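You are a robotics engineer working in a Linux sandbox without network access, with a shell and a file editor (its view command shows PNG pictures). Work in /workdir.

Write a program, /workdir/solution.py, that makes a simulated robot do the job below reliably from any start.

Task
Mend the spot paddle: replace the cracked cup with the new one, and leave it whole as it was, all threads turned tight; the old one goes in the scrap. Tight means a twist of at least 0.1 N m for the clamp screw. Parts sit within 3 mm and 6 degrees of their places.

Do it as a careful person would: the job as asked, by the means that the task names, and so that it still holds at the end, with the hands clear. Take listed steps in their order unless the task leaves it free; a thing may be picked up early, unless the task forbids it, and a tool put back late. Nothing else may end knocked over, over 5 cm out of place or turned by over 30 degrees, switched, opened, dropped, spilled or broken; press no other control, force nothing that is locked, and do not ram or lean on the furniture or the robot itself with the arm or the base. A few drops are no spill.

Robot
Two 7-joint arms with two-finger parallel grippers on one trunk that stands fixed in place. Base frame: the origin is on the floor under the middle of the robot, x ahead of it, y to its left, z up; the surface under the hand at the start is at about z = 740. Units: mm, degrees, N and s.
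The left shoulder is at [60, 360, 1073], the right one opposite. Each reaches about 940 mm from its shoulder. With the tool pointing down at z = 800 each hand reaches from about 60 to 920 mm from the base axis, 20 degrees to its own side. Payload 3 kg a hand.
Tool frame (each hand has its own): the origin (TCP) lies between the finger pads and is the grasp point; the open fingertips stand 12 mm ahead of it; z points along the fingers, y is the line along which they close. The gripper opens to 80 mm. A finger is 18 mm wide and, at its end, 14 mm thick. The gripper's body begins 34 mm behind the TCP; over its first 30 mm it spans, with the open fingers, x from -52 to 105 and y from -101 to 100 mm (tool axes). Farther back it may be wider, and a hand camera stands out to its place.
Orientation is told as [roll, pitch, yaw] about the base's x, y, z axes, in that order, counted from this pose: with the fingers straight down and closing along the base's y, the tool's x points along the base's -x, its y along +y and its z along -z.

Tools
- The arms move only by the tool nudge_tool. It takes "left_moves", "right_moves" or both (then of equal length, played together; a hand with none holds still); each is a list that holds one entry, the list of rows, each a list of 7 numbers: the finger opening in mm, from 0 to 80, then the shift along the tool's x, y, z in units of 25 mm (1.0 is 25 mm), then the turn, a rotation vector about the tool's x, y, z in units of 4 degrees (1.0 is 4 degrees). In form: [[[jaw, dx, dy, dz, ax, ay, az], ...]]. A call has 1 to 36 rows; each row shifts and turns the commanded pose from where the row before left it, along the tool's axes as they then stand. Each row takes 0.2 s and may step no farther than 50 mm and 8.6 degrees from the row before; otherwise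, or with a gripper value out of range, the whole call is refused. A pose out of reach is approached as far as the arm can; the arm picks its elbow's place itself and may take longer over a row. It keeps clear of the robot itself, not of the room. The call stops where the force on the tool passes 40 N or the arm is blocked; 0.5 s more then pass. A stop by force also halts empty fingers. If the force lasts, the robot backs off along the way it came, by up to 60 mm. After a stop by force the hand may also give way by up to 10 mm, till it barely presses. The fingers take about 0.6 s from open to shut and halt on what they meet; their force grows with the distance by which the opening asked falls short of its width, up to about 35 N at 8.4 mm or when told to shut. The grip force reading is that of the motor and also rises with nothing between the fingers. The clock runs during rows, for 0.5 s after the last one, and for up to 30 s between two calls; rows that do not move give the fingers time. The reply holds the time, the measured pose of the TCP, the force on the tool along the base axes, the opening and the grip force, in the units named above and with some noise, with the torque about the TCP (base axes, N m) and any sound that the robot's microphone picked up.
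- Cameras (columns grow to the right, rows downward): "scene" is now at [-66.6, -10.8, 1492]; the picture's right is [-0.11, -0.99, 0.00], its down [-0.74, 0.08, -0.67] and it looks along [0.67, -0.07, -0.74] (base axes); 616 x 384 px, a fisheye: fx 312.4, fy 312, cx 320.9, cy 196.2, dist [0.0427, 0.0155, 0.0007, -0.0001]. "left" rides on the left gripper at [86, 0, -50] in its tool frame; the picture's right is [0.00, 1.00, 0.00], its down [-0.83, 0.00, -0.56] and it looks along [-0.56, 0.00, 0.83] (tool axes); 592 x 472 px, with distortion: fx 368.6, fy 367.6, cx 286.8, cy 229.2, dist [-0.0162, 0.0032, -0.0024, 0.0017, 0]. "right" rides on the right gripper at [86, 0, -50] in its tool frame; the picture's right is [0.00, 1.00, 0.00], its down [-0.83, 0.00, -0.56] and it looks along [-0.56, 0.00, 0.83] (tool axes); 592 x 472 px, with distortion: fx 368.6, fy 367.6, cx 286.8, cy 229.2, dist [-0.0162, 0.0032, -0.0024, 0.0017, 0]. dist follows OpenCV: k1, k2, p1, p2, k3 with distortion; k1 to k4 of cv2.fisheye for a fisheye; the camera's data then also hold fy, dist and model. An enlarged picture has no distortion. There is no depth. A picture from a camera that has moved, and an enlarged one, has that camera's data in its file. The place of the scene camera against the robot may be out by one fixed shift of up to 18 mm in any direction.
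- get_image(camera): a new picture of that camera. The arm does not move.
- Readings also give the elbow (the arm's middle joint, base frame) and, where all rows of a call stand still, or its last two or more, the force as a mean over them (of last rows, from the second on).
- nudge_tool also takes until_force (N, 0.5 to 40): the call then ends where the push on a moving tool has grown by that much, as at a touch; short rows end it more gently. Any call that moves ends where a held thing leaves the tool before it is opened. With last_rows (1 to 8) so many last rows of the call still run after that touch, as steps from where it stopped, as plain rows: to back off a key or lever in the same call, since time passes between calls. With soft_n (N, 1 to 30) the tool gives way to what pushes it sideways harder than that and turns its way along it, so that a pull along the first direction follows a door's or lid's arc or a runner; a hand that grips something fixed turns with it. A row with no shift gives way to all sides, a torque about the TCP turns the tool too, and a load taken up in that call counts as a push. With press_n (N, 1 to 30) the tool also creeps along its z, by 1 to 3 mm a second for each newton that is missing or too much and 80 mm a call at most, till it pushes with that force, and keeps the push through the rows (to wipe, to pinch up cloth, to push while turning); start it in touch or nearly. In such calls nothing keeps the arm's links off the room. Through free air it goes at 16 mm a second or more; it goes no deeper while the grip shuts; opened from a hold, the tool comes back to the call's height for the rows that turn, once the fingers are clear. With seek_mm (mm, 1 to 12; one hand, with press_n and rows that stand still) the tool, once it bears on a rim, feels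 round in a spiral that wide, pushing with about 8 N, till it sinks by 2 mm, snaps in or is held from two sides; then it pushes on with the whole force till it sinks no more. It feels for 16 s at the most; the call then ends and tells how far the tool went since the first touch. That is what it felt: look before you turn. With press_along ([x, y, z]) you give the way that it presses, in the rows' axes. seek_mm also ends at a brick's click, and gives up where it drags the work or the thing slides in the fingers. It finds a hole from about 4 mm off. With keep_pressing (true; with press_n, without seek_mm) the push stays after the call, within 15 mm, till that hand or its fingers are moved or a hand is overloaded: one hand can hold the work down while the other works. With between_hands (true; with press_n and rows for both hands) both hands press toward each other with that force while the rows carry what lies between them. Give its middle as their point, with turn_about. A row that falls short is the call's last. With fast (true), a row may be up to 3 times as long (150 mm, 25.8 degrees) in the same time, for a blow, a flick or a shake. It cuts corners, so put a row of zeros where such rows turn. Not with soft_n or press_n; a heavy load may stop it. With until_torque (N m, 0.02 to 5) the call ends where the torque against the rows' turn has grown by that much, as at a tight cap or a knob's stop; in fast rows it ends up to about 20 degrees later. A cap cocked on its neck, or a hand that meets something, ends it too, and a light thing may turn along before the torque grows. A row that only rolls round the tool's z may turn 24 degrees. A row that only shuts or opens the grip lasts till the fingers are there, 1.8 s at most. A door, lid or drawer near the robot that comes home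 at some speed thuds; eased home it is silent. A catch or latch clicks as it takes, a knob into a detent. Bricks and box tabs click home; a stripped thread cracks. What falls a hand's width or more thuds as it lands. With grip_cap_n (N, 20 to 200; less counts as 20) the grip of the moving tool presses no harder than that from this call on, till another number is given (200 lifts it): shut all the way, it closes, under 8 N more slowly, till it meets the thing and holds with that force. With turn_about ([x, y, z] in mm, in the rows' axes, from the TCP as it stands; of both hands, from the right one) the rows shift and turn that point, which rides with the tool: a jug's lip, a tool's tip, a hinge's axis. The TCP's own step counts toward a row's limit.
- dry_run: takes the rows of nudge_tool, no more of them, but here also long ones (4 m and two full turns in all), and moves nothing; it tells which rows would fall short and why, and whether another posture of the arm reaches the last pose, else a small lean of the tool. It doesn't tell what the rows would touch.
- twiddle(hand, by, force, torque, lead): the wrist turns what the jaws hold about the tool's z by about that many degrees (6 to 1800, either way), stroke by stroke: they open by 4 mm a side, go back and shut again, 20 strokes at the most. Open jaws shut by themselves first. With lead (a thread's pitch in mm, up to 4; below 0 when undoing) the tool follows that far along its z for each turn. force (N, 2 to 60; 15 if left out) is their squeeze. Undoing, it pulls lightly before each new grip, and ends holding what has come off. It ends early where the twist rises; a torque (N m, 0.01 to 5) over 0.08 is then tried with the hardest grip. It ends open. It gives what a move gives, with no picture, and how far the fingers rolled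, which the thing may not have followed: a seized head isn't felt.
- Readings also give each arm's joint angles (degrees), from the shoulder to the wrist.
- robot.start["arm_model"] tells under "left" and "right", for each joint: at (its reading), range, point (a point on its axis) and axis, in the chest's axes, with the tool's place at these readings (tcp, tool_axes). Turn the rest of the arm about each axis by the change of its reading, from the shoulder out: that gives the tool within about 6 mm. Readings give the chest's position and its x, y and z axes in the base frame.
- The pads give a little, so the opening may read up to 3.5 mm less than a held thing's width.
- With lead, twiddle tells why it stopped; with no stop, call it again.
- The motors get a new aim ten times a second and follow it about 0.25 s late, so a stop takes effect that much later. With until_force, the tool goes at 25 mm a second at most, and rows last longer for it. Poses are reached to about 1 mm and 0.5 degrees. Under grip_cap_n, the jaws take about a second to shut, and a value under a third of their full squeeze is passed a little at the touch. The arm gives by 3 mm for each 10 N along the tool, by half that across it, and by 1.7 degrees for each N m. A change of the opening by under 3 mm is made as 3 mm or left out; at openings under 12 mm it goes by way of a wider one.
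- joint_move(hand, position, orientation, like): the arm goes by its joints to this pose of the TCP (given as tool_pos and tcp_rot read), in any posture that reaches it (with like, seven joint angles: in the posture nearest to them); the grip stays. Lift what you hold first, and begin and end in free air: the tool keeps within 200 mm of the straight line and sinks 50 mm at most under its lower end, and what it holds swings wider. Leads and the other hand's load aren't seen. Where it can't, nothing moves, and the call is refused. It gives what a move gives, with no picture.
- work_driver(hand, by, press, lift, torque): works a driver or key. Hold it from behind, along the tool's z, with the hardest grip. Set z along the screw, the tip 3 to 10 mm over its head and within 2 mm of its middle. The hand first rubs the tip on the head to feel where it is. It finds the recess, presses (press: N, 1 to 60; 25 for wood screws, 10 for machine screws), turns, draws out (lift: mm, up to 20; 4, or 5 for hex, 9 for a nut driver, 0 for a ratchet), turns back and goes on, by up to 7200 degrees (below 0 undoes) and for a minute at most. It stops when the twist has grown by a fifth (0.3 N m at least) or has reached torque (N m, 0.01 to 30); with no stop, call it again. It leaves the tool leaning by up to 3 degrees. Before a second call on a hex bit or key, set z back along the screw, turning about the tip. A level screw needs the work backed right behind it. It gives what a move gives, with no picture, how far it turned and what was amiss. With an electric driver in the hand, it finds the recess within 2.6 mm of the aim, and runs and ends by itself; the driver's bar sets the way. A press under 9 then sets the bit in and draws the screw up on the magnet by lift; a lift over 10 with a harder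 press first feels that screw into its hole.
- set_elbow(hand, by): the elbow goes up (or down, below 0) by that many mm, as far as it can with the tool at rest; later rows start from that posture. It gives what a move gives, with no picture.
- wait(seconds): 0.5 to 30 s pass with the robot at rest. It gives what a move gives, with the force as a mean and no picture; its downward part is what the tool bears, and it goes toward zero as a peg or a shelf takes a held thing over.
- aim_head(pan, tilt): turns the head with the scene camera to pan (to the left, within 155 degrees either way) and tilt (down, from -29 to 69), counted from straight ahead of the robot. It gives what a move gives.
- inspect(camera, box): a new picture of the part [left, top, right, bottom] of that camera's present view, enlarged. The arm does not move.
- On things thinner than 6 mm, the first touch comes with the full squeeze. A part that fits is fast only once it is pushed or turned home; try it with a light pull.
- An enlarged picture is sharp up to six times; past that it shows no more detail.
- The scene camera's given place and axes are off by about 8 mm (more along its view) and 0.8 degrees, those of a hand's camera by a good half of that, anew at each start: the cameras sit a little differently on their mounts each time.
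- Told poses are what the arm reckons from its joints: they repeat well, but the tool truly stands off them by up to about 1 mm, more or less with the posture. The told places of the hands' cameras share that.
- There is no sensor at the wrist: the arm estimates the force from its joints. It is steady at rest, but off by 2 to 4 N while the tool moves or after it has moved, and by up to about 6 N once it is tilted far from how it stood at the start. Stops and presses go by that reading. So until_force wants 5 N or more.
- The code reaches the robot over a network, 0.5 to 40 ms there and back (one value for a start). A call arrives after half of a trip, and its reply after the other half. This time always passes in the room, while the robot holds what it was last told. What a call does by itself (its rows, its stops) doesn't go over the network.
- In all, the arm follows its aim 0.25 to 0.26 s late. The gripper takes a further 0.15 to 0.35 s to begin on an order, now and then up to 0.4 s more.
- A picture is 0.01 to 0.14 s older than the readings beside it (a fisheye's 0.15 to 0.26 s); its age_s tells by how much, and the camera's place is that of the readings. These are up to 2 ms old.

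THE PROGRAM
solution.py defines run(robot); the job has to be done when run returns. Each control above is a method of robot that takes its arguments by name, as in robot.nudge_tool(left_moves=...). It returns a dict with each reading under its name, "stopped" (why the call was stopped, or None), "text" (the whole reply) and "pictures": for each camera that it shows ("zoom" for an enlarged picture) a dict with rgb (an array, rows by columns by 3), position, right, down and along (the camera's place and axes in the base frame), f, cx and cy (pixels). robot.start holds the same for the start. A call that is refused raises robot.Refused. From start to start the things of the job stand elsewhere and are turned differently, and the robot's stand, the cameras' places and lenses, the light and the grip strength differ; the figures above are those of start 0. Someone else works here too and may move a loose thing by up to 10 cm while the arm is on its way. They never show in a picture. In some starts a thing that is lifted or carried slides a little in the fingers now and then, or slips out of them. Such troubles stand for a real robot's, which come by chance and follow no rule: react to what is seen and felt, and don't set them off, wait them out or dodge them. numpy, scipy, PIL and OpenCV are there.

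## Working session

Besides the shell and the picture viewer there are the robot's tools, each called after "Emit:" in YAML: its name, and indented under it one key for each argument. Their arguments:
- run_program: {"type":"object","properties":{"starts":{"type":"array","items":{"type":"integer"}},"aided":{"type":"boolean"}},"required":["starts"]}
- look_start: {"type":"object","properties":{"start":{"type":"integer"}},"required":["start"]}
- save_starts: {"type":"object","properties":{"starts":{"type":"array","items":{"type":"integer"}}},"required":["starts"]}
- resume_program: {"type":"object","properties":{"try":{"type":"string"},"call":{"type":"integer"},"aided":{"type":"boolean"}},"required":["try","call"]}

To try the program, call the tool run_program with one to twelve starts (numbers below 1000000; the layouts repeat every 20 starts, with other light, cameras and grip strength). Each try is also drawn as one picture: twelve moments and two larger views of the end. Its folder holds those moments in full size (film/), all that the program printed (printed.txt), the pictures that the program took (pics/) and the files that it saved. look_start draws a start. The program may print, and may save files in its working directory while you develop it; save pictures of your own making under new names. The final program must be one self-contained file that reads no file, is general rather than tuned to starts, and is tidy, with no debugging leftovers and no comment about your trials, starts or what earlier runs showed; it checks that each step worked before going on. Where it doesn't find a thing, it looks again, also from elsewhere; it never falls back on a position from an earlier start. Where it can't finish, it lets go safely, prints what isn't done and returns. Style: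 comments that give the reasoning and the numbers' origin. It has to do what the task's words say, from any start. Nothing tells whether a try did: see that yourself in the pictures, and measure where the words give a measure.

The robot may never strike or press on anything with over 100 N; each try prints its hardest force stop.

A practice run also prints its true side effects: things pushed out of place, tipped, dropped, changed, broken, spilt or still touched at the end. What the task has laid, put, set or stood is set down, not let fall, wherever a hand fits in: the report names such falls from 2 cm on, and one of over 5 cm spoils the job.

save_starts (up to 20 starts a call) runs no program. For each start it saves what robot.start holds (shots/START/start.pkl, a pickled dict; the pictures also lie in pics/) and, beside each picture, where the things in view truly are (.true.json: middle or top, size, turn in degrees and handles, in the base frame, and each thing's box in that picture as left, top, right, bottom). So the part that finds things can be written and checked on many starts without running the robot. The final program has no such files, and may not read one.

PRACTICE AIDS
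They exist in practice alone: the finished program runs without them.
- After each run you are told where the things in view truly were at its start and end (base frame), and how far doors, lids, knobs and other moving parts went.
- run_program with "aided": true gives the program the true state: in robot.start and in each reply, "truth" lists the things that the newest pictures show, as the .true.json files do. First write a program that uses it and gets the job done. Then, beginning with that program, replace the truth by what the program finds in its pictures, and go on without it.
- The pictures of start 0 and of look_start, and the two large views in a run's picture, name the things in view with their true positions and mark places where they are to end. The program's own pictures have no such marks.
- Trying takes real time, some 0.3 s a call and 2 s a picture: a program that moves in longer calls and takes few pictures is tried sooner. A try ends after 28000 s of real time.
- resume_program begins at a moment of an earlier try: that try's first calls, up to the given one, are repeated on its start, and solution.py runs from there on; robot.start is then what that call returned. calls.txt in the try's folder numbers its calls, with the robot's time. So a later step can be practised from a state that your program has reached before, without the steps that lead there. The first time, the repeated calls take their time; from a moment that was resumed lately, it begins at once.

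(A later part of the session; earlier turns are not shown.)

Emit:
run_program:
  starts: [101,102,103,104,105,106,107,108,109,110,111,112]
  aided: true

```text
start 101: the program crashed; ended at 382 s after 174 calls; force stops 0; side effects: none; picture: runs/024_start101/film.png
truly, at the start (base frame, mm): new cup middle [629.0, -31.0, 765.0], turned 11.0 degrees; rubber pad strip middle [505.0, -50.0, 794.0], turned -90.0 degrees; clamp bar middle [505.0, -50.0, 801.0], turned -90.0 degrees; screw cover middle [505.0, -50.0, 813.0], turned -90.0 degrees; cracked cup middle [464.0, -50.0, 783.0], turned -90.0 degrees; scrap top [625.0, -190.0, 752.0], turned -90.0 degrees; cross screwdriver middle [485.0, -308.0, 763.0], turned 0.0 degrees; red scrap tray middle [625.0, -190.0, 760.0], turned -90.0 degrees; paddle carrier middle [477.0, -50.0, 780.0], turned -90.0 degrees; spot paddle board middle [535.0, -50.0, 756.0], turned -90.0 degrees; spot paddle leaflet middle [836.0, -3.0, 873.0], turned -94.0 degrees
truly, at the end (base frame, mm): new cup middle [442.0, -49.0, 783.0], turned -100.0 degrees; rubber pad strip middle [413.0, 139.0, 758.0], turned -90.0 degrees; clamp bar middle [471.0, 139.0, 760.0], turned -90.0 degrees; clamp screw middle [465.0, -185.0, 763.0], turned 139.0 degrees; clamp screw middle [464.0, -231.0, 763.0], turned 126.0 degrees; screw cover middle [528.0, 139.0, 762.0], turned -90.0 degrees; cracked cup middle [625.0, -190.0, 769.0], turned -90.0 degrees; scrap top [625.0, -190.0, 752.0], turned -90.0 degrees; cross screwdriver middle [485.0, -308.0, 763.0], turned 0.0 degrees; red scrap tray middle [625.0, -190.0, 760.0], turned -90.0 degrees; sponge middle [690.0, 720.0, 820.0]
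86.5] [-0.1, 0.1, -79.2] F[-1.4, -0.5, -0.6] gap 80.0 0.1 el1193 j7 -23.7  
  154 353.4 l [633.1, -45.3, 781.0] [0.5, 0.0, -79.0] F[-3.0, 2.0, 5.7] gap 79.8 0.0 el1190 j7 -23.1  
  155 355.0 l [632.7, -45.5, 781.2] [0.3, 0.0, -78.7] F[-4.0, -0.2, 7.7] gap 71.2 30.2 el1190 j7 -22.9  
   T new cup [630.0, -30.0, 765.0] 11.0 0
  157 356.8 l [632.0, -44.7, 808.1] [-0.2, 0.1, -78.8] F[-1.4, -0.3, -2.6] gap 71.2 29.8 el1206 j7 -24.0  
  158 361.5 l [449.8, -50.4, 841.1] [0.2, -0.1, -179.9] F[-1.0, 1.0, -1.7] gap 71.2 30.3 el1273 j7 -99.7  
   held new cup ([465.0, -51.0, 825.0], -90.0, 1) expected [464.3 -50.4 829.1] 71.2
   SLID new cup [ 0.7 -0.6 -4.1] 1
   T paddle carrier [477.0, -50.0, 780.0] -90.0 0
  160 363.1 l [450.4, -50.3, 822.1] [0.2, 0.1, -179.9] F[1.4, 0.0, 2.1] gap 71.2 29.9 el1264 j7 -98.6  
   held new cup ([466.0, -50.0, 806.0], -90.0, 1) expected [464.9 -50.3 810.1] 71.2
   SLID new cup [ 1.1  0.3 -4.1] 1
  162 365.8 l [449.5, -50.2, 810.8] [0.0, 0.2, -179.9] F[-0.1, -0.4, 0.4] gap 71.4 30.3 el1258 j7 -97.8 stopped in row 10 (left hand): the force on the tool changed by as much as was asked; the  
   seat 15.8 lag 0.0
  163 366.9 l [450.2, -50.2, 810.8] [0.0, 0.2, -179.9] F[0.0, 0.2, 1.0] gap 80.0 0.1 el1258 j7 -97.9  
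  164 368.8 l [449.8, -49.9, 855.5] [0.0, -0.2, -180.0] F[1.0, -1.6, -2.8] gap 80.0 0.0 el1282 j7 -101.1  
   MOVED new cup [505. -50. 789.   0.   0.   0.] [481.9 -56.  789.    0.    0.  -10. ]
   T new cup [442.0, -49.0, 783.0] -100.0 0
   T paddle carrier [477.0, -50.0, 780.0] -90.0 0
TROUBLE not seated new cup
  167 371.3 l [450.0, -49.9, 915.8] [0.0, -0.2, -180.0] F[0.8, 0.0, -2.5] gap 80.0 0.1 el1309 j7 -105.1  
  169 377.3 l [450.4, 429.7, 1018.4] [-0.2, -0.1, -0.1] F[0.5, -0.7, 0.6] gap 80.0 0.0 el1361 j7 14.2  
  171 379.7 r [449.1, -429.6, 1080.4] [0.1, -0.2, -0.2] F[0.8, 0.8, 0.7] gap 80.0 0.0 el1361 j7 -32.2  
  173 381.5 r [449.7, -429.8, 1019.6] [0.1, -0.2, -0.2] F[1.5, -0.4, 0.4] gap 80.0 0.0 el1368 j7 -32.3  
Traceback (most recent call last):
  File "solution.py", line 311, in run
    shot('scene','endz',[170,95,470,300]); print([(t['name'],t['centre'],t['yaw'],t['tilt']) for t in R.T if 'centre' in t])
                                                                         ~^^^^^^^
KeyError: 'yaw'

start 102: the program crashed; ended at 321 s after 140 calls; force stops 0; side effects: spotp cracked is still touched; picture: runs/024_start102/film.png
truly, at the start (base frame, mm): new cup middle [695.0, 250.0, 765.0], turned -90.0 degrees; rubber pad strip middle [555.0, 50.0, 794.0], turned -90.0 degrees; clamp bar middle [555.0, 50.0, 801.0], turned -90.0 degrees; screw cover middle [555.0, 50.0, 813.0], turned -90.0 degrees; cracked cup middle [514.0, 50.0, 783.0], turned -90.0 degrees; scrap top [675.0, -90.0, 752.0], turned -90.0 degrees; cross screwdriver middle [535.0, -208.0, 763.0], turned 0.0 degrees; red scrap tray middle [675.0, -90.0, 760.0], turned -90.0 degrees; paddle carrier middle [527.0, 50.0, 780.0], turned -90.0 degrees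; spot paddle board middle [585.0, 50.0, 756.0], turned -90.0 degrees; spot paddle leaflet middle [881.0, 18.0, 873.0], turned -87.0 degrees
truly, at the end (base frame, mm): new cup middle [694.0, 250.0, 765.0], turned -90.0 degrees; rubber pad strip middle [461.0, 239.0, 758.0], turned -89.0 degrees; clamp bar middle [520.0, 238.0, 760.0], turned -90.0 degrees; clamp screw middle [515.0, -85.0, 763.0], turned 138.0 degrees; clamp screw middle [515.0, -130.0, 763.0], turned 125.0 degrees; screw cover middle [476.0, 166.0, 754.0], turned 0.0 degrees; cracked cup middle [514.0, 51.0, 814.0], turned -91.0 degrees; scrap top [675.0, -90.0, 752.0], turned -90.0 degrees; paddle carrier middle [526.0, 50.0, 780.0], turned -90.0 degrees; spot paddle board middle [585.0, 50.0, 756.0], turned -90.0 degrees; red scrap tray middle [675.0, -90.0, 760.0], turned -90.0 degrees; cross screwdriver middle [535.0, -208.0, 763.0], turned 0.0 degrees; spot paddle leaflet middle [881.0, 18.0, 873.0], turned -87.0 degrees
1.1] F[-0.2, 0.9, -0.1] gap 30.9 0.1 el1291 j7 -44.3  
  120 290.8 l [554.9, 3.7, 805.5] [0.0, 0.0, -91.1] F[-0.2, 0.4, 0.0] gap 30.9 0.1 el1286 j7 -44.1  
  121 291.9 l [554.9, 3.7, 805.5] [0.0, 0.0, -91.1] F[-0.3, 0.2, -0.3] gap 21.3 31.5 el1286 j7 -44.1  
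   T rubber pad strip [554.0, 50.0, 795.0] -89.0 0
  123 293.7 l [554.7, 4.4, 835.8] [0.0, 0.0, -91.1] F[-0.4, -0.2, -1.8] gap 21.2 32.2 el1301 j7 -45.1  
  124 297.6 l [461.4, 193.0, 809.2] [0.1, -0.1, -90.2] F[-1.4, 1.1, -0.2] gap 21.2 32.2 el1359 j7 -58.2  
   held rubber pad strip ([460.0, 240.0, 798.0], -88.0, 1) expected [461.6 239.  798.7] 21.2
   SLID rubber pad strip [-1.6  1.  -0.7] 1
  126 298.9 l [462.1, 192.3, 774.7] [0.2, -0.1, -90.3] F[-1.5, 0.6, 0.1] gap 21.2 32.2 el1339 j7 -54.4  
  127 300.2 l [462.0, 192.7, 769.6] [0.1, 0.0, -90.2] F[-1.1, 0.6, 2.9] gap 21.2 32.3 el1336 j7 -53.9  
   lag 2.2
  128 301.3 l [462.0, 193.1, 768.3] [0.1, 0.0, -90.2] F[-1.0, 0.2, 0.3] gap 32.2 0.0 el1335 j7 -53.8  
  129 302.8 l [462.0, 193.1, 812.5] [0.1, 0.0, -90.2] F[-0.4, 1.1, -0.6] gap 32.2 0.0 el1360 j7 -58.3  
   T rubber pad strip [461.0, 239.0, 758.0] -89.0 0
  131 307.4 l [449.3, 429.7, 1021.0] [0.2, -0.2, -0.1] F[-0.4, 0.1, -0.3] gap 32.2 0.0 el1395 j7 -14.2  
  132 308.4 l [449.3, 429.7, 1021.0] [0.2, -0.2, -0.1] F[-0.4, 0.1, -0.4] gap 32.2 0.0 el1395 j7 -14.2  
  134 315.3 r [499.3, 50.4, 839.7] [0.1, 0.1, -180.0] F[0.2, -0.5, 0.6] gap 80.0 0.0 el1231 j7 -101.2  
   T cracked cup [514.0, 50.0, 783.0] -91.0 0
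   T paddle carrier [526.0, 50.0, 780.0] -90.0 0
  136 316.7 r [498.9, 50.4, 804.8] [0.2, -0.1, 179.0] F[0.4, 0.5, -0.4] gap 80.0 0.0 el1214 j7 -99.1  
  137 318.0 r [499.1, 50.5, 795.7] [0.2, 0.0, 179.0] F[0.6, -0.2, 0.6] gap 80.0 0.0 el1209 j7 -98.8  
  138 319.6 r [499.2, 50.5, 794.9] [0.2, 0.0, 179.0] F[0.3, -0.3, 0.3] gap 71.4 32.1 el1209 j7 -98.8  
   T cracked cup [514.0, 51.0, 783.0] -91.0 0
  140 321.3 r [499.1, 50.4, 825.4] [0.2, 0.0, 179.0] F[-1.1, 0.0, -1.4] gap 71.4 32.0 el1226 j7 -100.0  
Traceback (most recent call last):
  File "solution.py", line 301, in run
    pick(Q,'cracked cup','old'); lay(Q,'cracked cup',W['red scrap tray']@pose(40.5,0,27),'old'); park(Q)
                                                     ~^^^^^^^^^^^^^^^^^^
KeyError: 'red scrap tray'

start 103: the program crashed; ended at 636 s after 263 calls; force stops 1, the hardest at 40 N; side effects: none; picture: runs/024_start103/film.png
truly, at the start (base frame, mm): new cup middle [523.0, 139.0, 765.0], turned -83.0 degrees; rubber pad strip middle [405.0, 0.0, 794.0], turned -90.0 degrees; clamp bar middle [405.0, 0.0, 801.0], turned -90.0 degrees; screw cover middle [405.0, 0.0, 813.0], turned -90.0 degrees; cracked cup middle [364.0, 0.0, 783.0], turned -90.0 degrees; scrap top [525.0, -140.0, 752.0], turned -90.0 degrees; red scrap tray middle [525.0, -140.0, 760.0], turned -90.0 degrees; cross screwdriver middle [385.0, -258.0, 763.0], turned 0.0 degrees; spot paddle leaflet middle [745.0, -25.0, 873.0], turned -85.0 degrees; spot paddle board middle [435.0, 0.0, 756.0], turned -90.0 degrees; paddle carrier middle [377.0, 0.0, 780.0], turned -90.0 degrees
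truly, at the end (base frame, mm): new cup middle [368.0, -8.0, 783.0], turned -90.0 degrees; rubber pad strip middle [408.0, -8.0, 794.0], turned -90.0 degrees; clamp bar middle [408.0, -8.0, 801.0], turned -91.0 degrees; clamp screw middle [409.0, 28.0, 796.0], turned 153.0 degrees; clamp screw middle [407.0, -44.0, 796.0], turned 170.0 degrees; screw cover middle [326.0, 116.0, 754.0], turned 0.0 degrees; cracked cup middle [525.0, -140.0, 769.0], turned -89.0 degrees; scrap top [525.0, -140.0, 752.0], turned -90.0 degrees; cross screwdriver middle [385.0, -258.0, 763.0], turned 0.0 degrees; red scrap tray middle [525.0, -140.0, 760.0], turned -90.0 degrees; sponge middle [590.0, 770.0, 820.0]
56.1  
  248 571.4 r [404.4, -37.1, 819.4] [0.0, 0.0, 129.9] F[-3.2, -1.8, 0.2] gap 9.9 28.0 el1333 j7 -56.9  
   screw 0 ([405.0, -38.0, 799.0], -142.0, 0, [786.0, 813.0]) car -90.0
  249 581.4 r [404.3, -37.2, 819.2] [0.1, 0.2, 130.0] F[-1.9, -1.2, -1.1] gap 9.6 27.7 el1332 j7 -56.3  
   screw 1 ([405.0, -38.0, 799.0], -22.0, 0, [785.0, 812.0]) car -90.0
  250 591.7 r [404.4, -37.5, 818.9] [0.2, 0.0, 129.9] F[-2.1, -2.8, -1.2] gap 9.6 27.5 el1333 j7 -57.1  
   screw 2 ([404.0, -38.0, 798.0], 99.0, 0, [785.0, 812.0]) car -91.0
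  251 602.2 r [404.2, -37.3, 818.8] [0.3, 0.1, 129.8] F[-2.4, -0.4, -0.8] gap 9.9 27.9 el1332 j7 -56.7  
   screw 3 ([405.0, -38.0, 797.0], -141.0, 0, [784.0, 811.0]) car -91.0
  252 612.4 r [403.6, -37.1, 819.4] [0.3, 0.2, 130.0] F[-3.9, -2.3, 0.0] gap 9.1 28.3 el1333 j7 -56.8  
   screw 4 ([404.0, -38.0, 797.0], -21.0, 0, [783.0, 810.0]) car -91.0
  253 622.3 r [404.3, -38.0, 819.1] [0.3, 0.0, 129.9] F[-3.6, -1.8, -1.4] gap 9.4 27.9 el1332 j7 -56.7  
   screw 5 ([404.0, -38.0, 796.0], 170.0, 0, [783.0, 810.0]) car -91.0
  254 625.7 r [403.8, -37.9, 819.1] [0.1, 0.2, 130.1] F[-0.3, 1.4, -1.7] gap 9.4 28.0 el1333 j7 -56.7 stopped in row 10 (right hand): the force on the tool passed its limit at 40 N (the readin {'stops so far': '1, the hardest at 40 N'}
TROUBLE strokes
  256 627.9 l [450.4, 430.4, 1079.3] [0.0, 0.0, -0.2] F[-0.3, 0.4, -0.6] gap 34.1 0.0 el1378 j7 -25.7  {'stops so far': '1, the hardest at 40 N'}
  258 629.7 l [450.7, 430.2, 1020.3] [0.0, 0.0, -0.1] F[-1.7, 0.4, 0.4] gap 34.1 0.1 el1384 j7 -25.7  {'stops so far': '1, the hardest at 40 N'}
  260 631.2 r [403.3, -37.0, 856.4] [0.0, 0.2, 130.1] F[-0.2, 1.0, -1.1] gap 0.0 20.2 el1354 j7 -62.8 stopped in row 5 (right hand): the held thing left the tool; the commanded pose is now the {'stops so far': '1, the hardest at 40 N'}
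  262 636.4 r [450.3, -430.3, 1020.3] [0.0, 0.0, 0.1] F[0.1, 0.3, -2.5] gap 0.0 21.2 el1363 j7 -34.2  {'stops so far': '1, the hardest at 40 N'}
Traceback (most recent call last):
  File "solution.py", line 311, in run
    shot('scene','endz',[170,95,470,300]); print([(t['name'],t['centre'],t['yaw'],t['tilt']) for t in R.T if 'centre' in t])
                                                                         ~^^^^^^^
KeyError: 'yaw'

start 104: the program crashed; ended at 622 s after 262 calls; force stops 1, the hardest at 40 N; side effects: none; picture: runs/024_start104/film.png
truly, at the start (base frame, mm): new cup middle [669.0, 193.0, 765.0], turned -109.0 degrees; rubber pad strip middle [505.0, -100.0, 794.0], turned -90.0 degrees; clamp bar middle [505.0, -100.0, 801.0], turned -90.0 degrees; screw cover middle [505.0, -100.0, 813.0], turned -90.0 degrees; cracked cup middle [464.0, -100.0, 783.0], turned -90.0 degrees; scrap top [625.0, -240.0, 752.0], turned -90.0 degrees; cross screwdriver middle [485.0, -358.0, 763.0], turned 0.0 degrees; red scrap tray middle [625.0, -240.0, 760.0], turned -90.0 degrees; paddle carrier middle [477.0, -100.0, 780.0], turned -90.0 degrees; spot paddle board middle [535.0, -100.0, 756.0], turned -90.0 degrees
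truly, at the end (base frame, mm): new cup middle [468.0, -106.0, 783.0], turned -90.0 degrees; rubber pad strip middle [509.0, -107.0, 794.0], turned -92.0 degrees; clamp bar middle [509.0, -106.0, 801.0], turned -91.0 degrees; clamp screw middle [509.0, -70.0, 796.0], turned 176.0 degrees; clamp screw middle [508.0, -142.0, 797.0], turned -111.0 degrees; screw cover middle [529.0, 89.0, 762.0], turned -90.0 degrees; cracked cup middle [625.0, -240.0, 769.0], turned -90.0 degrees; scrap top [625.0, -240.0, 752.0], turned -90.0 degrees; cross screwdriver middle [485.0, -358.0, 763.0], turned 0.0 degrees; red scrap tray middle [625.0, -240.0, 760.0], turned -90.0 degrees; sponge middle [690.0, 670.0, 820.0]; paddle carrier middle [480.0, -106.0, 780.0], turned -91.0 degrees; spot paddle board middle [535.0, -100.0, 756.0], turned -90.0 degrees
truly, parts that move: disinfectant spray trigger turns from 0 (shut) to 22 (open) degrees: -0 at the start, -0 to -0 on the way, -0 at the end
.0, 130.0] F[1.0, 0.7, 0.2] gap 18.5 0.1 el1322 j7 -74.0  
  247 557.5 r [505.1, -135.6, 818.8] [0.2, 0.0, 130.0] F[-1.7, -0.7, -1.0] gap 9.6 34.9 el1322 j7 -74.0  
  248 567.8 r [504.8, -135.6, 819.2] [0.0, 0.1, 130.0] F[-2.9, -1.3, -0.4] gap 9.6 34.9 el1323 j7 -74.0  
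   screw 0 ([505.0, -135.0, 799.0], -158.0, 0, [786.0, 813.0]) car -90.0
  249 578.0 r [504.3, -135.3, 819.1] [0.1, -0.2, 130.2] F[-2.6, -1.9, 0.2] gap 9.6 34.8 el1322 j7 -74.5  
   screw 1 ([504.0, -136.0, 799.0], -39.0, 0, [785.0, 812.0]) car -91.0
  250 587.5 r [504.7, -135.7, 819.3] [0.2, -0.1, 130.1] F[-3.1, -1.2, 0.9] gap 9.6 35.0 el1323 j7 -74.5  
   screw 2 ([504.0, -136.0, 798.0], 82.0, 0, [785.0, 812.0]) car -91.0
  251 597.2 r [505.1, -136.0, 819.1] [0.3, -0.1, 130.1] F[-1.1, -1.9, 0.1] gap 9.6 34.8 el1321 j7 -73.9  
   screw 3 ([505.0, -136.0, 797.0], -156.0, 0, [784.0, 811.0]) car -91.0
  252 606.9 r [504.6, -135.9, 819.4] [0.2, 0.1, 130.1] F[-2.7, -2.4, 1.4] gap 9.1 35.0 el1322 j7 -73.6  
   screw 4 ([504.0, -136.0, 797.0], -31.0, 0, [783.0, 810.0]) car -91.0
  253 610.6 r [504.1, -135.8, 819.3] [0.0, -0.2, 130.1] F[1.2, 0.4, -0.6] gap 9.1 34.6 el1322 j7 -74.0 stopped in row 10 (right hand): the force on the tool passed its limit at 40 N (the readin {'stops so far': '1, the hardest at 40 N'}
TROUBLE strokes
  255 613.0 l [449.4, 429.8, 1079.5] [0.2, -0.3, -0.1] F[0.4, -1.0, -2.3] gap 33.8 0.1 el1390 j7 -14.5  {'stops so far': '1, the hardest at 40 N'}
  257 614.8 l [449.6, 430.0, 1020.2] [0.2, -0.3, -0.1] F[2.5, -0.5, -0.7] gap 33.8 0.1 el1395 j7 -14.2  {'stops so far': '1, the hardest at 40 N'}
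  259 616.3 r [504.8, -136.0, 858.3] [0.0, -0.2, 130.0] F[1.8, 0.6, -0.5] gap 0.0 27.6 el1343 j7 -79.2 stopped in row 5 (right hand): the held thing left the tool; the commanded pose is now the {'stops so far': '1, the hardest at 40 N'}
  261 621.5 r [448.9, -430.4, 1020.4] [-0.1, 0.0, -0.1] F[1.9, 0.5, -1.4] gap 0.0 26.8 el1358 j7 -35.5  {'stops so far': '1, the hardest at 40 N'}
Traceback (most recent call last):
  File "solution.py", line 311, in run
    shot('scene','endz',[170,95,470,300]); print([(t['name'],t['centre'],t['yaw'],t['tilt']) for t in R.T if 'centre' in t])
                                                                         ~^^^^^^^
KeyError: 'yaw'

start 105: the program crashed; ended at 692 s after 292 calls; force stops 0; side effects: none; picture: runs/024_start105/film.png
truly, at the start (base frame, mm): new cup middle [485.0, 229.0, 765.0], turned -173.0 degrees; clamp bar middle [405.0, -50.0, 801.0], turned -90.0 degrees; screw cover middle [405.0, -50.0, 813.0], turned -90.0 degrees; cracked cup middle [364.0, -50.0, 783.0], turned -90.0 degrees; scrap top [525.0, -190.0, 752.0], turned -90.0 degrees; red scrap tray middle [525.0, -190.0, 760.0], turned -90.0 degrees; cross screwdriver middle [385.0, -308.0, 763.0], turned 0.0 degrees; spot paddle board middle [435.0, -50.0, 756.0], turned -90.0 degrees; paddle carrier middle [377.0, -50.0, 780.0], turned -90.0 degrees; spot paddle leaflet middle [726.0, 7.0, 873.0], turned -92.0 degrees; yellow sorting bin middle [900.0, 345.0, 767.0], turned -90.0 degrees
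truly, at the end (base frame, mm): new cup middle [364.0, -50.0, 783.0], turned -91.0 degrees; rubber pad strip middle [404.0, -50.0, 794.0], turned -91.0 degrees; clamp bar middle [404.0, -50.0, 801.0], turned -91.0 degrees; screw cover middle [406.0, -48.0, 817.0], turned -90.0 degrees; cracked cup middle [525.0, -190.0, 769.0], turned -90.0 degrees; scrap top [525.0, -190.0, 752.0], turned -90.0 degrees; cross screwdriver middle [385.0, -308.0, 763.0], turned 0.0 degrees; red scrap tray middle [525.0, -190.0, 760.0], turned -90.0 degrees
truly, parts that move: disinfectant spray trigger turns from 0 (shut) to 22 (open) degrees: -0 at the start, -0 to -0 on the way, -0 at the end

   held screw cover ([405.0, -48.0, 838.0], -90.0, 2) expected [404.6 -49.9 840.8] 21.2
   SLID screw cover [ 0.4  1.9 -2.8] 2
   T paddle carrier [376.0, -50.0, 780.0] -90.0 0
  274 672.8 l [404.2, -49.5, 828.1] [-0.1, -0.1, -90.1] F[1.1, 0.4, 0.1] gap 21.2 32.7 el1308 j7 -69.0  
   held screw cover ([405.0, -48.0, 817.0], -90.0, 2) expected [404.2 -49.5 820.1] 21.2
   SLID screw cover [ 0.8  1.5 -3.1] 2
  276 674.3 l [404.3, -49.5, 828.1] [-0.1, -0.1, -90.1] F[1.2, 1.7, 1.3] gap 21.2 32.7 el1308 j7 -69.1 stopped in row 4 (left hand): the force on the tool changed by as much as was asked; the c 
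   seat 7.1 lag 0.0
  277 675.2 l [404.4, -49.6, 828.1] [-0.1, 0.0, -90.1] F[0.6, 2.4, 5.7] gap 21.2 33.0 el1307 j7 -69.1  
   seat 7.1 lag 2.0 [811.0, 824.0]
  278 676.2 l [404.5, -49.6, 828.1] [-0.1, -0.1, -90.1] F[-0.8, 3.2, 10.6] gap 21.2 33.0 el1307 j7 -69.2  
   seat 7.1 lag 4.0 [811.0, 824.0]
  279 677.1 l [404.7, -49.7, 828.1] [-0.1, -0.1, -90.0] F[-2.5, 5.1, 17.6] gap 21.2 33.0 el1307 j7 -69.1  
   seat 7.1 lag 6.0 [811.0, 824.0]
  280 678.2 l [403.7, -49.7, 828.1] [-0.1, -0.1, -90.1] F[2.3, 1.1, 0.9] gap 21.2 33.4 el1308 j7 -69.1  
  281 679.4 l [404.2, -49.8, 828.1] [-0.1, -0.1, -90.1] F[1.9, 1.1, 1.1] gap 36.4 0.1 el1307 j7 -69.1  
  282 681.3 l [404.3, -49.9, 873.3] [-0.1, 0.0, -90.1] F[0.3, -0.1, 0.9] gap 36.4 0.0 el1330 j7 -65.0  
   MOVED screw cover [404. -50. 807.   0.   0.   0.] [406. -48. 810.   0.   0.   0.]
   T screw cover [406.0, -48.0, 817.0] -90.0 5
   T paddle carrier [376.0, -50.0, 780.0] -90.0 0
TROUBLE not seated screw cover
  285 683.8 l [403.9, -50.0, 932.8] [-0.1, 0.0, -90.1] F[0.8, 2.0, 0.3] gap 36.4 0.0 el1355 j7 -59.0  
  287 688.0 l [449.2, 429.7, 1020.5] [0.2, 0.0, 0.2] F[1.0, 0.1, 0.8] gap 36.4 0.1 el1375 j7 -29.3  
  289 690.4 r [450.7, -429.9, 1080.2] [-0.1, 0.3, 0.1] F[0.0, 1.6, -1.4] gap 0.0 25.4 el1357 j7 -33.7  
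  291 692.2 r [449.9, -430.2, 1019.7] [-0.1, 0.3, 0.1] F[-0.2, 0.6, 1.3] gap 0.0 25.2 el1364 j7 -33.9  
Traceback (most recent call last):
  File "solution.py", line 311, in run
    shot('scene','endz',[170,95,470,300]); print([(t['name'],t['centre'],t['yaw'],t['tilt']) for t in R.T if 'centre' in t])
                                                                         ~^^^^^^^
KeyError: 'yaw'

start 106: the program crashed; ended at 679 s after 284 calls; force stops 0; side effects: none; picture: runs/024_start106/film.png
truly, at the start (base frame, mm): new cup middle [597.0, 69.0, 765.0], turned -128.0 degrees; clamp bar middle [455.0, -50.0, 801.0], turned -90.0 degrees; screw cover middle [455.0, -50.0, 813.0], turned -90.0 degrees; cracked cup middle [414.0, -50.0, 783.0], turned -90.0 degrees; scrap top [575.0, -190.0, 752.0], turned -90.0 degrees; cross screwdriver middle [435.0, -308.0, 763.0], turned 0.0 degrees; red scrap tray middle [575.0, -190.0, 760.0], turned -90.0 degrees; spot paddle leaflet middle [797.0, -92.0, 873.0], turned -86.0 degrees; spot paddle board middle [485.0, -50.0, 756.0], turned -90.0 degrees; paddle carrier middle [427.0, -50.0, 780.0], turned -90.0 degrees
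truly, at the end (base frame, mm): new cup middle [415.0, -51.0, 783.0], turned -89.0 degrees; rubber pad strip middle [455.0, -50.0, 794.0], turned -89.0 degrees; clamp bar middle [455.0, -50.0, 801.0], turned -88.0 degrees; screw cover middle [455.0, -50.0, 813.0], turned -90.0 degrees; cracked cup middle [576.0, -190.0, 769.0], turned -90.0 degrees; scrap top [575.0, -190.0, 752.0], turned -90.0 degrees; cross screwdriver middle [435.0, -308.0, 763.0], turned 0.0 degrees; red scrap tray middle [575.0, -190.0, 760.0], turned -90.0 degrees; sponge middle [640.0, 720.0, 820.0]; disinfectant spray trigger middle [630.0, 830.0, 979.0], turned to -0.0 degrees (shut 0.0, open 22.0)
truly, parts that move: disinfectant spray trigger turns from 0 (shut) to 22 (open) degrees: -0 at the start, -0 to -0 on the way, -0 at the end
 0
  266 655.8 l [478.4, 138.6, 780.4] [0.1, 0.1, -90.1] F[0.3, -0.7, -1.3] gap 36.8 0.0 el1321 j7 -34.8  
  267 657.1 l [478.5, 139.4, 770.3] [0.1, 0.1, -90.1] F[0.1, -1.0, -1.8] gap 36.8 0.0 el1315 j7 -33.6  
  268 658.2 l [478.5, 139.4, 770.3] [0.1, 0.1, -90.1] F[0.0, -0.9, -1.7] gap 21.2 33.4 el1315 j7 -33.6  
   T screw cover [479.0, 139.0, 762.0] -90.0 0
  270 660.0 l [479.2, 139.6, 800.3] [0.1, 0.1, -90.1] F[0.7, -0.4, -2.5] gap 21.2 32.8 el1333 j7 -37.8  
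  271 663.8 l [454.9, -50.5, 850.0] [0.1, -0.2, -90.0] F[1.2, -0.5, -1.2] gap 21.2 32.9 el1314 j7 -22.8  
   held screw cover ([454.0, -51.0, 842.0], -90.0, 0) expected [454.9 -50.5 842. ] 21.2
   T paddle carrier [427.0, -50.0, 780.0] -90.0 0
  273 665.3 l [455.2, -50.4, 829.4] [0.1, -0.2, -90.0] F[1.1, -2.1, 0.8] gap 21.2 33.2 el1304 j7 -21.4  
   held screw cover ([455.0, -51.0, 821.0], -90.0, 0) expected [455.2 -50.4 821.4] 21.2
  275 667.1 l [455.6, -50.2, 822.0] [0.2, -0.1, -90.0] F[0.9, -0.5, 4.6] gap 21.2 32.9 el1300 j7 -20.8  
   seat 1.0 lag 3.0
  276 668.1 l [455.6, -50.2, 821.9] [0.2, -0.1, -90.0] F[0.0, 0.9, 9.1] gap 21.2 33.3 el1300 j7 -20.8  
   seat 0.9 lag 4.9 [808.0, 820.0]
  277 669.0 l [455.7, -50.2, 821.7] [0.3, -0.2, -90.0] F[-1.1, 2.4, 13.4] gap 21.2 32.7 el1300 j7 -20.8  
   seat 0.7 lag 6.7 [807.0, 820.0]
  278 669.9 l [455.6, -49.7, 821.0] [0.2, -0.1, -90.0] F[-2.0, 4.4, 17.3] gap 21.2 32.5 el1299 j7 -20.8  {'heard': 'snap'}
   seat 0.0 lag 8.0 [807.0, 819.0]
  279 671.5 l [455.6, -49.7, 821.0] [0.2, -0.1, -90.0] F[2.2, 0.2, 0.0] gap 21.2 32.7 el1300 j7 -20.8  
  280 672.4 l [454.4, -50.4, 821.0] [0.2, -0.1, -90.0] F[0.2, 0.7, -1.1] gap 36.0 0.1 el1300 j7 -20.7  
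  281 674.3 l [454.9, -50.0, 866.0] [0.2, -0.1, -90.0] F[1.0, -1.4, -0.5] gap 36.0 0.1 el1323 j7 -24.2  
   T screw cover [455.0, -50.0, 813.0] -90.0 0
   T paddle carrier [427.0, -50.0, 780.0] -90.0 0
  283 678.9 l [450.6, 430.0, 1019.5] [0.1, 0.1, 0.0] F[0.0, -2.2, -1.6] gap 36.0 0.0 el1392 j7 -19.7  
DONE
Traceback (most recent call last):
  File "solution.py", line 311, in run
    shot('scene','endz',[170,95,470,300]); print([(t['name'],t['centre'],t['yaw'],t['tilt']) for t in R.T if 'centre' in t])
                                                                         ~^^^^^^^
KeyError: 'yaw'

start 107: the program crashed; ended at 290 s after 120 calls; force stops 2, the hardest at 55 N; side effects: none; picture: runs/024_start107/film.png
truly, at the start (base frame, mm): new cup middle [591.0, 112.0, 765.0], turned 88.0 degrees; rubber pad strip middle [455.0, 0.0, 794.0], turned -90.0 degrees; clamp bar middle [455.0, 0.0, 801.0], turned -90.0 degrees; screw cover middle [455.0, 0.0, 813.0], turned -90.0 degrees; cracked cup middle [414.0, 0.0, 783.0], turned -90.0 degrees; scrap top [575.0, -140.0, 752.0], turned -90.0 degrees; cross screwdriver middle [435.0, -258.0, 763.0], turned 0.0 degrees; red scrap tray middle [575.0, -140.0, 760.0], turned -90.0 degrees; paddle carrier middle [427.0, 0.0, 780.0], turned -90.0 degrees; spot paddle board middle [485.0, 0.0, 756.0], turned -90.0 degrees; spot paddle leaflet middle [824.0, -36.0, 873.0], turned -87.0 degrees
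truly, at the end (base frame, mm): new cup middle [591.0, 111.0, 765.0], turned 88.0 degrees; rubber pad strip middle [455.0, 0.0, 794.0], turned -90.0 degrees; clamp bar middle [455.0, 0.0, 801.0], turned -90.0 degrees; clamp screw middle [415.0, -135.0, 763.0], turned 126.0 degrees; clamp screw middle [414.0, -181.0, 763.0], turned 115.0 degrees; screw cover middle [478.0, 189.0, 762.0], turned -90.0 degrees; cracked cup middle [414.0, 0.0, 783.0], turned -90.0 degrees; scrap top [575.0, -140.0, 752.0], turned -90.0 degrees; cross screwdriver middle [435.0, -258.0, 763.0], turned 0.0 degrees; red scrap tray middle [575.0, -140.0, 760.0], turned -90.0 degrees; sponge middle [640.0, 770.0, 820.0]
4.0, -181.0, 763.0], 115.0, 0, [750.0, 777.0]) car -90.0
  102 266.5 r [449.5, -430.2, 1020.1] [0.1, 0.0, 0.2] F[-1.7, 0.2, 0.0] gap 18.2 0.1 el1360 j7 14.2  {'stops so far': '2, the hardest at 55 N'}
  103 270.4 l [454.7, -0.5, 858.1] [-0.3, -0.1, -89.9] F[0.9, 1.3, 0.0] gap 33.0 0.1 el1338 j7 -30.1  {'stops so far': '2, the hardest at 55 N'}
   T clamp bar [455.0, 0.0, 801.0] -90.0 0
   T paddle carrier [427.0, 0.0, 780.0] -90.0 0
  105 271.8 l [454.7, -0.4, 823.6] [-0.3, -0.1, -89.9] F[0.7, 0.9, 0.4] gap 33.0 0.0 el1321 j7 -26.9  {'stops so far': '2, the hardest at 55 N'}
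  106 273.1 l [455.1, 0.6, 813.7] [-0.3, -0.1, -89.8] F[0.4, 0.6, -0.5] gap 33.0 0.0 el1316 j7 -26.1  {'stops so far': '2, the hardest at 55 N'}
  107 274.2 l [455.0, 0.6, 813.7] [0.2, -0.1, -89.8] F[0.2, 1.5, 0.5] gap 20.8 40.0 el1316 j7 -25.5  {'stops so far': '2, the hardest at 55 N'}
   T clamp bar [455.0, 0.0, 801.0] -90.0 0
  109 276.1 l [454.5, 0.2, 843.7] [0.2, -0.2, -89.8] F[0.2, 1.5, -1.3] gap 0.0 30.2 el1332 j7 -28.4 stopped in row 6 (left hand): the held thing left the tool; the commanded pose is now the  {'stops so far': '2, the hardest at 55 N'}
  110 279.9 l [420.0, 189.1, 812.5] [0.2, -0.1, -89.9] F[1.7, 1.0, 0.0] gap 0.0 30.3 el1367 j7 -47.0  {'stops so far': '2, the hardest at 55 N'}
   held clamp bar ([455.0, 0.0, 801.0], -90.0, 0) expected [420.  189.1 800.5] 0.0
TROUBLE dropped clamp bar
  113 282.3 l [420.2, 189.2, 872.8] [0.2, -0.1, -89.8] F[0.9, 0.5, -0.1] gap 0.0 30.4 el1391 j7 -67.7  {'stops so far': '2, the hardest at 55 N'}
  115 286.2 l [450.9, 429.6, 1020.7] [0.1, 0.1, -0.3] F[1.3, 1.0, -1.2] gap 0.0 30.9 el1386 j7 -24.0  {'stops so far': '2, the hardest at 55 N'}
  117 288.4 r [449.0, -430.6, 1080.2] [0.1, -0.1, 0.2] F[0.8, -0.9, -0.6] gap 18.2 0.1 el1352 j7 14.1  {'stops so far': '2, the hardest at 55 N'}
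  119 290.1 r [449.5, -429.7, 1019.9] [0.1, -0.1, 0.2] F[-0.1, -0.4, -0.6] gap 18.2 0.1 el1360 j7 14.3  {'stops so far': '2, the hardest at 55 N'}
Traceback (most recent call last):
  File "solution.py", line 311, in run
    shot('scene','endz',[170,95,470,300]); print([(t['name'],t['centre'],t['yaw'],t['tilt']) for t in R.T if 'centre' in t])
                                                                         ~^^^^^^^
KeyError: 'yaw'

start 108: the program crashed; ended at 677 s after 284 calls; force stops 0; side effects: none; picture: runs/024_start108/film.png
truly, at the start (base frame, mm): new cup middle [647.0, 48.0, 765.0], turned -126.0 degrees; rubber pad strip middle [505.0, -100.0, 794.0], turned -90.0 degrees; clamp bar middle [505.0, -100.0, 801.0], turned -90.0 degrees; screw cover middle [505.0, -100.0, 813.0], turned -90.0 degrees; cracked cup middle [464.0, -100.0, 783.0], turned -90.0 degrees; scrap top [625.0, -240.0, 752.0], turned -90.0 degrees; cross screwdriver middle [485.0, -358.0, 763.0], turned 0.0 degrees; red scrap tray middle [625.0, -240.0, 760.0], turned -90.0 degrees; paddle carrier middle [477.0, -100.0, 780.0], turned -90.0 degrees; spot paddle board middle [535.0, -100.0, 756.0], turned -90.0 degrees; spot paddle leaflet middle [836.0, -73.0, 873.0], turned -90.0 degrees
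truly, at the end (base frame, mm): new cup middle [465.0, -101.0, 783.0], turned -90.0 degrees; rubber pad strip middle [505.0, -101.0, 794.0], turned -90.0 degrees; clamp bar middle [505.0, -101.0, 801.0], turned -90.0 degrees; screw cover middle [505.0, -101.0, 814.0], turned -91.0 degrees; cracked cup middle [626.0, -240.0, 769.0], turned -90.0 degrees; scrap top [625.0, -240.0, 752.0], turned -90.0 degrees; cross screwdriver middle [485.0, -358.0, 763.0], turned 0.0 degrees; red scrap tray middle [625.0, -240.0, 760.0], turned -90.0 degrees; sponge middle [690.0, 670.0, 820.0]; paddle carrier middle [477.0, -101.0, 780.0], turned -91.0 degrees; spot paddle board middle [535.0, -100.0, 756.0], turned -90.0 degrees
truly, parts that move: disinfectant spray trigger turns from 0 (shut) to 22 (open) degrees: -0 at the start, -0 to -0 on the way, -0 at the end
 36.9 0.0 el1303 j7 -41.8  
  267 654.8 l [528.1, 89.2, 770.4] [0.3, 0.2, -88.9] F[-1.2, 0.6, 0.9] gap 36.9 0.0 el1297 j7 -41.2  
  268 655.9 l [528.0, 89.2, 770.5] [0.3, 0.2, -88.9] F[-1.3, 0.4, 1.6] gap 21.3 37.1 el1297 j7 -41.2  
   T screw cover [528.0, 89.0, 762.0] -89.0 0
  270 657.7 l [528.7, 89.7, 800.3] [0.3, 0.2, -88.9] F[-2.6, 1.0, 0.5] gap 21.3 36.6 el1314 j7 -43.2  
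  271 661.5 l [505.0, -101.9, 849.3] [0.0, 0.0, -90.8] F[-1.9, 0.3, 1.8] gap 21.3 36.7 el1285 j7 -31.1  
   held screw cover ([505.0, -102.0, 841.0], -91.0, 0) expected [ 505.  -101.9  841.3] 21.3
   T paddle carrier [477.0, -101.0, 780.0] -91.0 0
  273 663.0 l [505.2, -101.7, 828.8] [0.0, 0.0, -90.8] F[-3.2, -0.2, 1.6] gap 21.3 37.5 el1275 j7 -30.5  
   held screw cover ([505.0, -102.0, 820.0], -91.0, 0) expected [ 505.2 -101.7  820.8] 21.3
  275 665.0 l [505.4, -101.6, 825.2] [0.1, 0.2, -90.8] F[-2.9, 0.3, 1.5] gap 21.3 37.2 el1272 j7 -29.4 stopped in row 5 (left hand): the force on the tool changed by as much as was asked; the c 
   seat 4.2 lag 0.0
  276 665.9 l [505.5, -101.5, 825.1] [0.1, 0.3, -90.8] F[-3.9, 1.7, 5.2] gap 21.3 37.2 el1272 j7 -29.4  
   seat 4.1 lag 1.9 [811.0, 823.0]
  277 666.9 l [505.5, -101.4, 825.0] [0.1, 0.3, -90.7] F[-5.3, 3.2, 9.6] gap 21.3 36.9 el1272 j7 -29.3  
   seat 4.0 lag 3.8 [810.0, 823.0]
  278 667.8 l [505.5, -101.3, 824.9] [0.1, 0.3, -90.7] F[-6.8, 5.0, 14.1] gap 21.3 37.1 el1271 j7 -29.3  
   seat 3.9 lag 5.7 [810.0, 823.0]
  279 668.9 l [505.4, -101.1, 824.7] [0.1, 0.3, -90.8] F[-2.8, 0.4, 1.2] gap 21.3 36.6 el1272 j7 -29.4  
  280 669.9 l [505.4, -101.2, 824.7] [0.1, 0.3, -90.8] F[-2.9, 0.3, 0.6] gap 36.1 0.1 el1272 j7 -29.4  
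  281 671.8 l [505.0, -101.2, 869.5] [0.1, 0.3, -90.8] F[-1.9, 0.8, -0.5] gap 36.1 0.2 el1293 j7 -31.0  
   T screw cover [505.0, -101.0, 814.0] -91.0 0
   T paddle carrier [477.0, -101.0, 780.0] -91.0 0
  283 676.6 l [451.5, 430.8, 1019.2] [-0.3, 0.2, -0.2] F[-3.2, 0.1, 0.8] gap 36.1 0.1 el1397 j7 -12.7  
DONE
Traceback (most recent call last):
  File "solution.py", line 311, in run
    shot('scene','endz',[170,95,470,300]); print([(t['name'],t['centre'],t['yaw'],t['tilt']) for t in R.T if 'centre' in t])
                                                                         ~^^^^^^^
KeyError: 'yaw'

start 109: the program crashed; ended at 371 s after 168 calls; force stops 1, the hardest at 40 N; side effects: none; picture: runs/024_start109/film.png
truly, at the start (base frame, mm): new cup middle [595.0, 200.0, 765.0], turned -90.0 degrees; screw cover middle [455.0, 0.0, 813.0], turned -90.0 degrees; cracked cup middle [414.0, 0.0, 783.0], turned -90.0 degrees; scrap top [575.0, -140.0, 752.0], turned -90.0 degrees; cross screwdriver middle [435.0, -258.0, 763.0], turned 0.0 degrees; red scrap tray middle [575.0, -140.0, 760.0], turned -90.0 degrees; paddle carrier middle [427.0, 0.0, 780.0], turned -90.0 degrees; spot paddle board middle [485.0, 0.0, 756.0], turned -90.0 degrees; spot paddle leaflet middle [779.0, -4.0, 873.0], turned -92.0 degrees
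truly, at the end (base frame, mm): new cup middle [593.0, 200.0, 765.0], turned -90.0 degrees; rubber pad strip middle [363.0, 189.0, 758.0], turned -90.0 degrees; clamp bar middle [420.0, 190.0, 760.0], turned -90.0 degrees; clamp screw middle [415.0, -135.0, 763.0], turned 132.0 degrees; clamp screw middle [415.0, -180.0, 763.0], turned 135.0 degrees; screw cover middle [375.0, 115.0, 754.0], turned 0.0 degrees; cracked cup middle [574.0, -139.0, 769.0], turned -89.0 degrees; scrap top [575.0, -140.0, 752.0], turned -90.0 degrees; cross screwdriver middle [435.0, -258.0, 763.0], turned 0.0 degrees; red scrap tray middle [575.0, -140.0, 760.0], turned -90.0 degrees; sponge middle [640.0, 770.0, 820.0]
 [622.3, 199.7, 887.3] [0.0, 0.2, -180.0] F[0.6, -0.2, -0.9] gap 80.0 0.1 el1337 j7 -156.0  {'stops so far': '1, the hardest at 40 N'}
   T new cup [594.0, 200.0, 765.0] -90.0 0
  151 347.9 l [579.2, 199.9, 822.5] [0.0, 0.2, -179.9] F[1.8, -1.8, -0.4] gap 80.0 0.1 el1326 j7 -151.5  {'stops so far': '1, the hardest at 40 N'}
   T new cup [594.0, 200.0, 765.0] -90.0 0
   T paddle carrier [427.0, 0.0, 780.0] -90.0 0
  153 349.4 l [579.3, 199.6, 786.6] [0.0, 0.2, -180.0] F[2.3, -0.9, -0.7] gap 80.0 0.1 el1307 j7 -149.3  {'stops so far': '1, the hardest at 40 N'}
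  154 350.7 l [579.3, 200.1, 777.1] [0.0, 0.2, -179.9] F[0.5, 0.6, 0.1] gap 80.0 0.1 el1302 j7 -148.8  {'stops so far': '1, the hardest at 40 N'}
  155 352.3 l [579.2, 200.1, 777.1] [0.0, 0.2, -179.9] F[0.4, 0.6, 0.1] gap 71.2 42.8 el1302 j7 -148.8  {'stops so far': '1, the hardest at 40 N'}
   T new cup [594.0, 200.0, 765.0] -90.0 0
  157 354.3 l [579.3, 200.0, 806.6] [0.0, 0.2, -179.9] F[0.9, -0.2, -0.7] gap 61.3 0.0 el1318 j7 -150.2 stopped in row 6 (left hand): the held thing left the tool; the commanded pose is now the  {'stops so far': '1, the hardest at 40 N'}
  158 358.6 l [400.0, 0.2, 842.0] [0.0, 0.2, -179.9] F[0.5, 0.2, 0.0] gap 0.0 33.0 el1352 j7 -119.5  {'stops so far': '1, the hardest at 40 N'}
   held new cup ([593.0, 200.0, 765.0], -90.0, 0) expected [4.145e+02 2.000e-01 8.301e+02] 0.0
TROUBLE dropped new cup
  161 361.0 l [400.1, 0.2, 902.8] [0.0, 0.2, -179.9] F[1.2, -0.2, -2.7] gap 0.0 33.3 el1376 j7 -127.0  {'stops so far': '1, the hardest at 40 N'}
  163 367.0 l [451.4, 429.8, 1019.4] [-0.1, 0.0, -0.1] F[1.5, -0.7, -1.4] gap 0.0 33.1 el1393 j7 -18.1  {'stops so far': '1, the hardest at 40 N'}
  165 369.3 r [449.2, -430.1, 1079.5] [0.1, 0.0, -0.2] F[0.0, 0.3, -1.9] gap 80.0 0.0 el1351 j7 14.9  {'stops so far': '1, the hardest at 40 N'}
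  167 371.1 r [449.7, -430.1, 1020.6] [0.1, 0.0, -0.2] F[-0.2, 1.7, -0.6] gap 80.0 0.0 el1359 j7 14.9  {'stops so far': '1, the hardest at 40 N'}
Traceback (most recent call last):
  File "solution.py", line 311, in run
    shot('scene','endz',[170,95,470,300]); print([(t['name'],t['centre'],t['yaw'],t['tilt']) for t in R.T if 'centre' in t])
                                                                         ~^^^^^^^
KeyError: 'yaw'

start 110: the program crashed; ended at 338 s after 151 calls; force stops 1, the hardest at 40 N; side effects: none; picture: runs/024_start110/film.png
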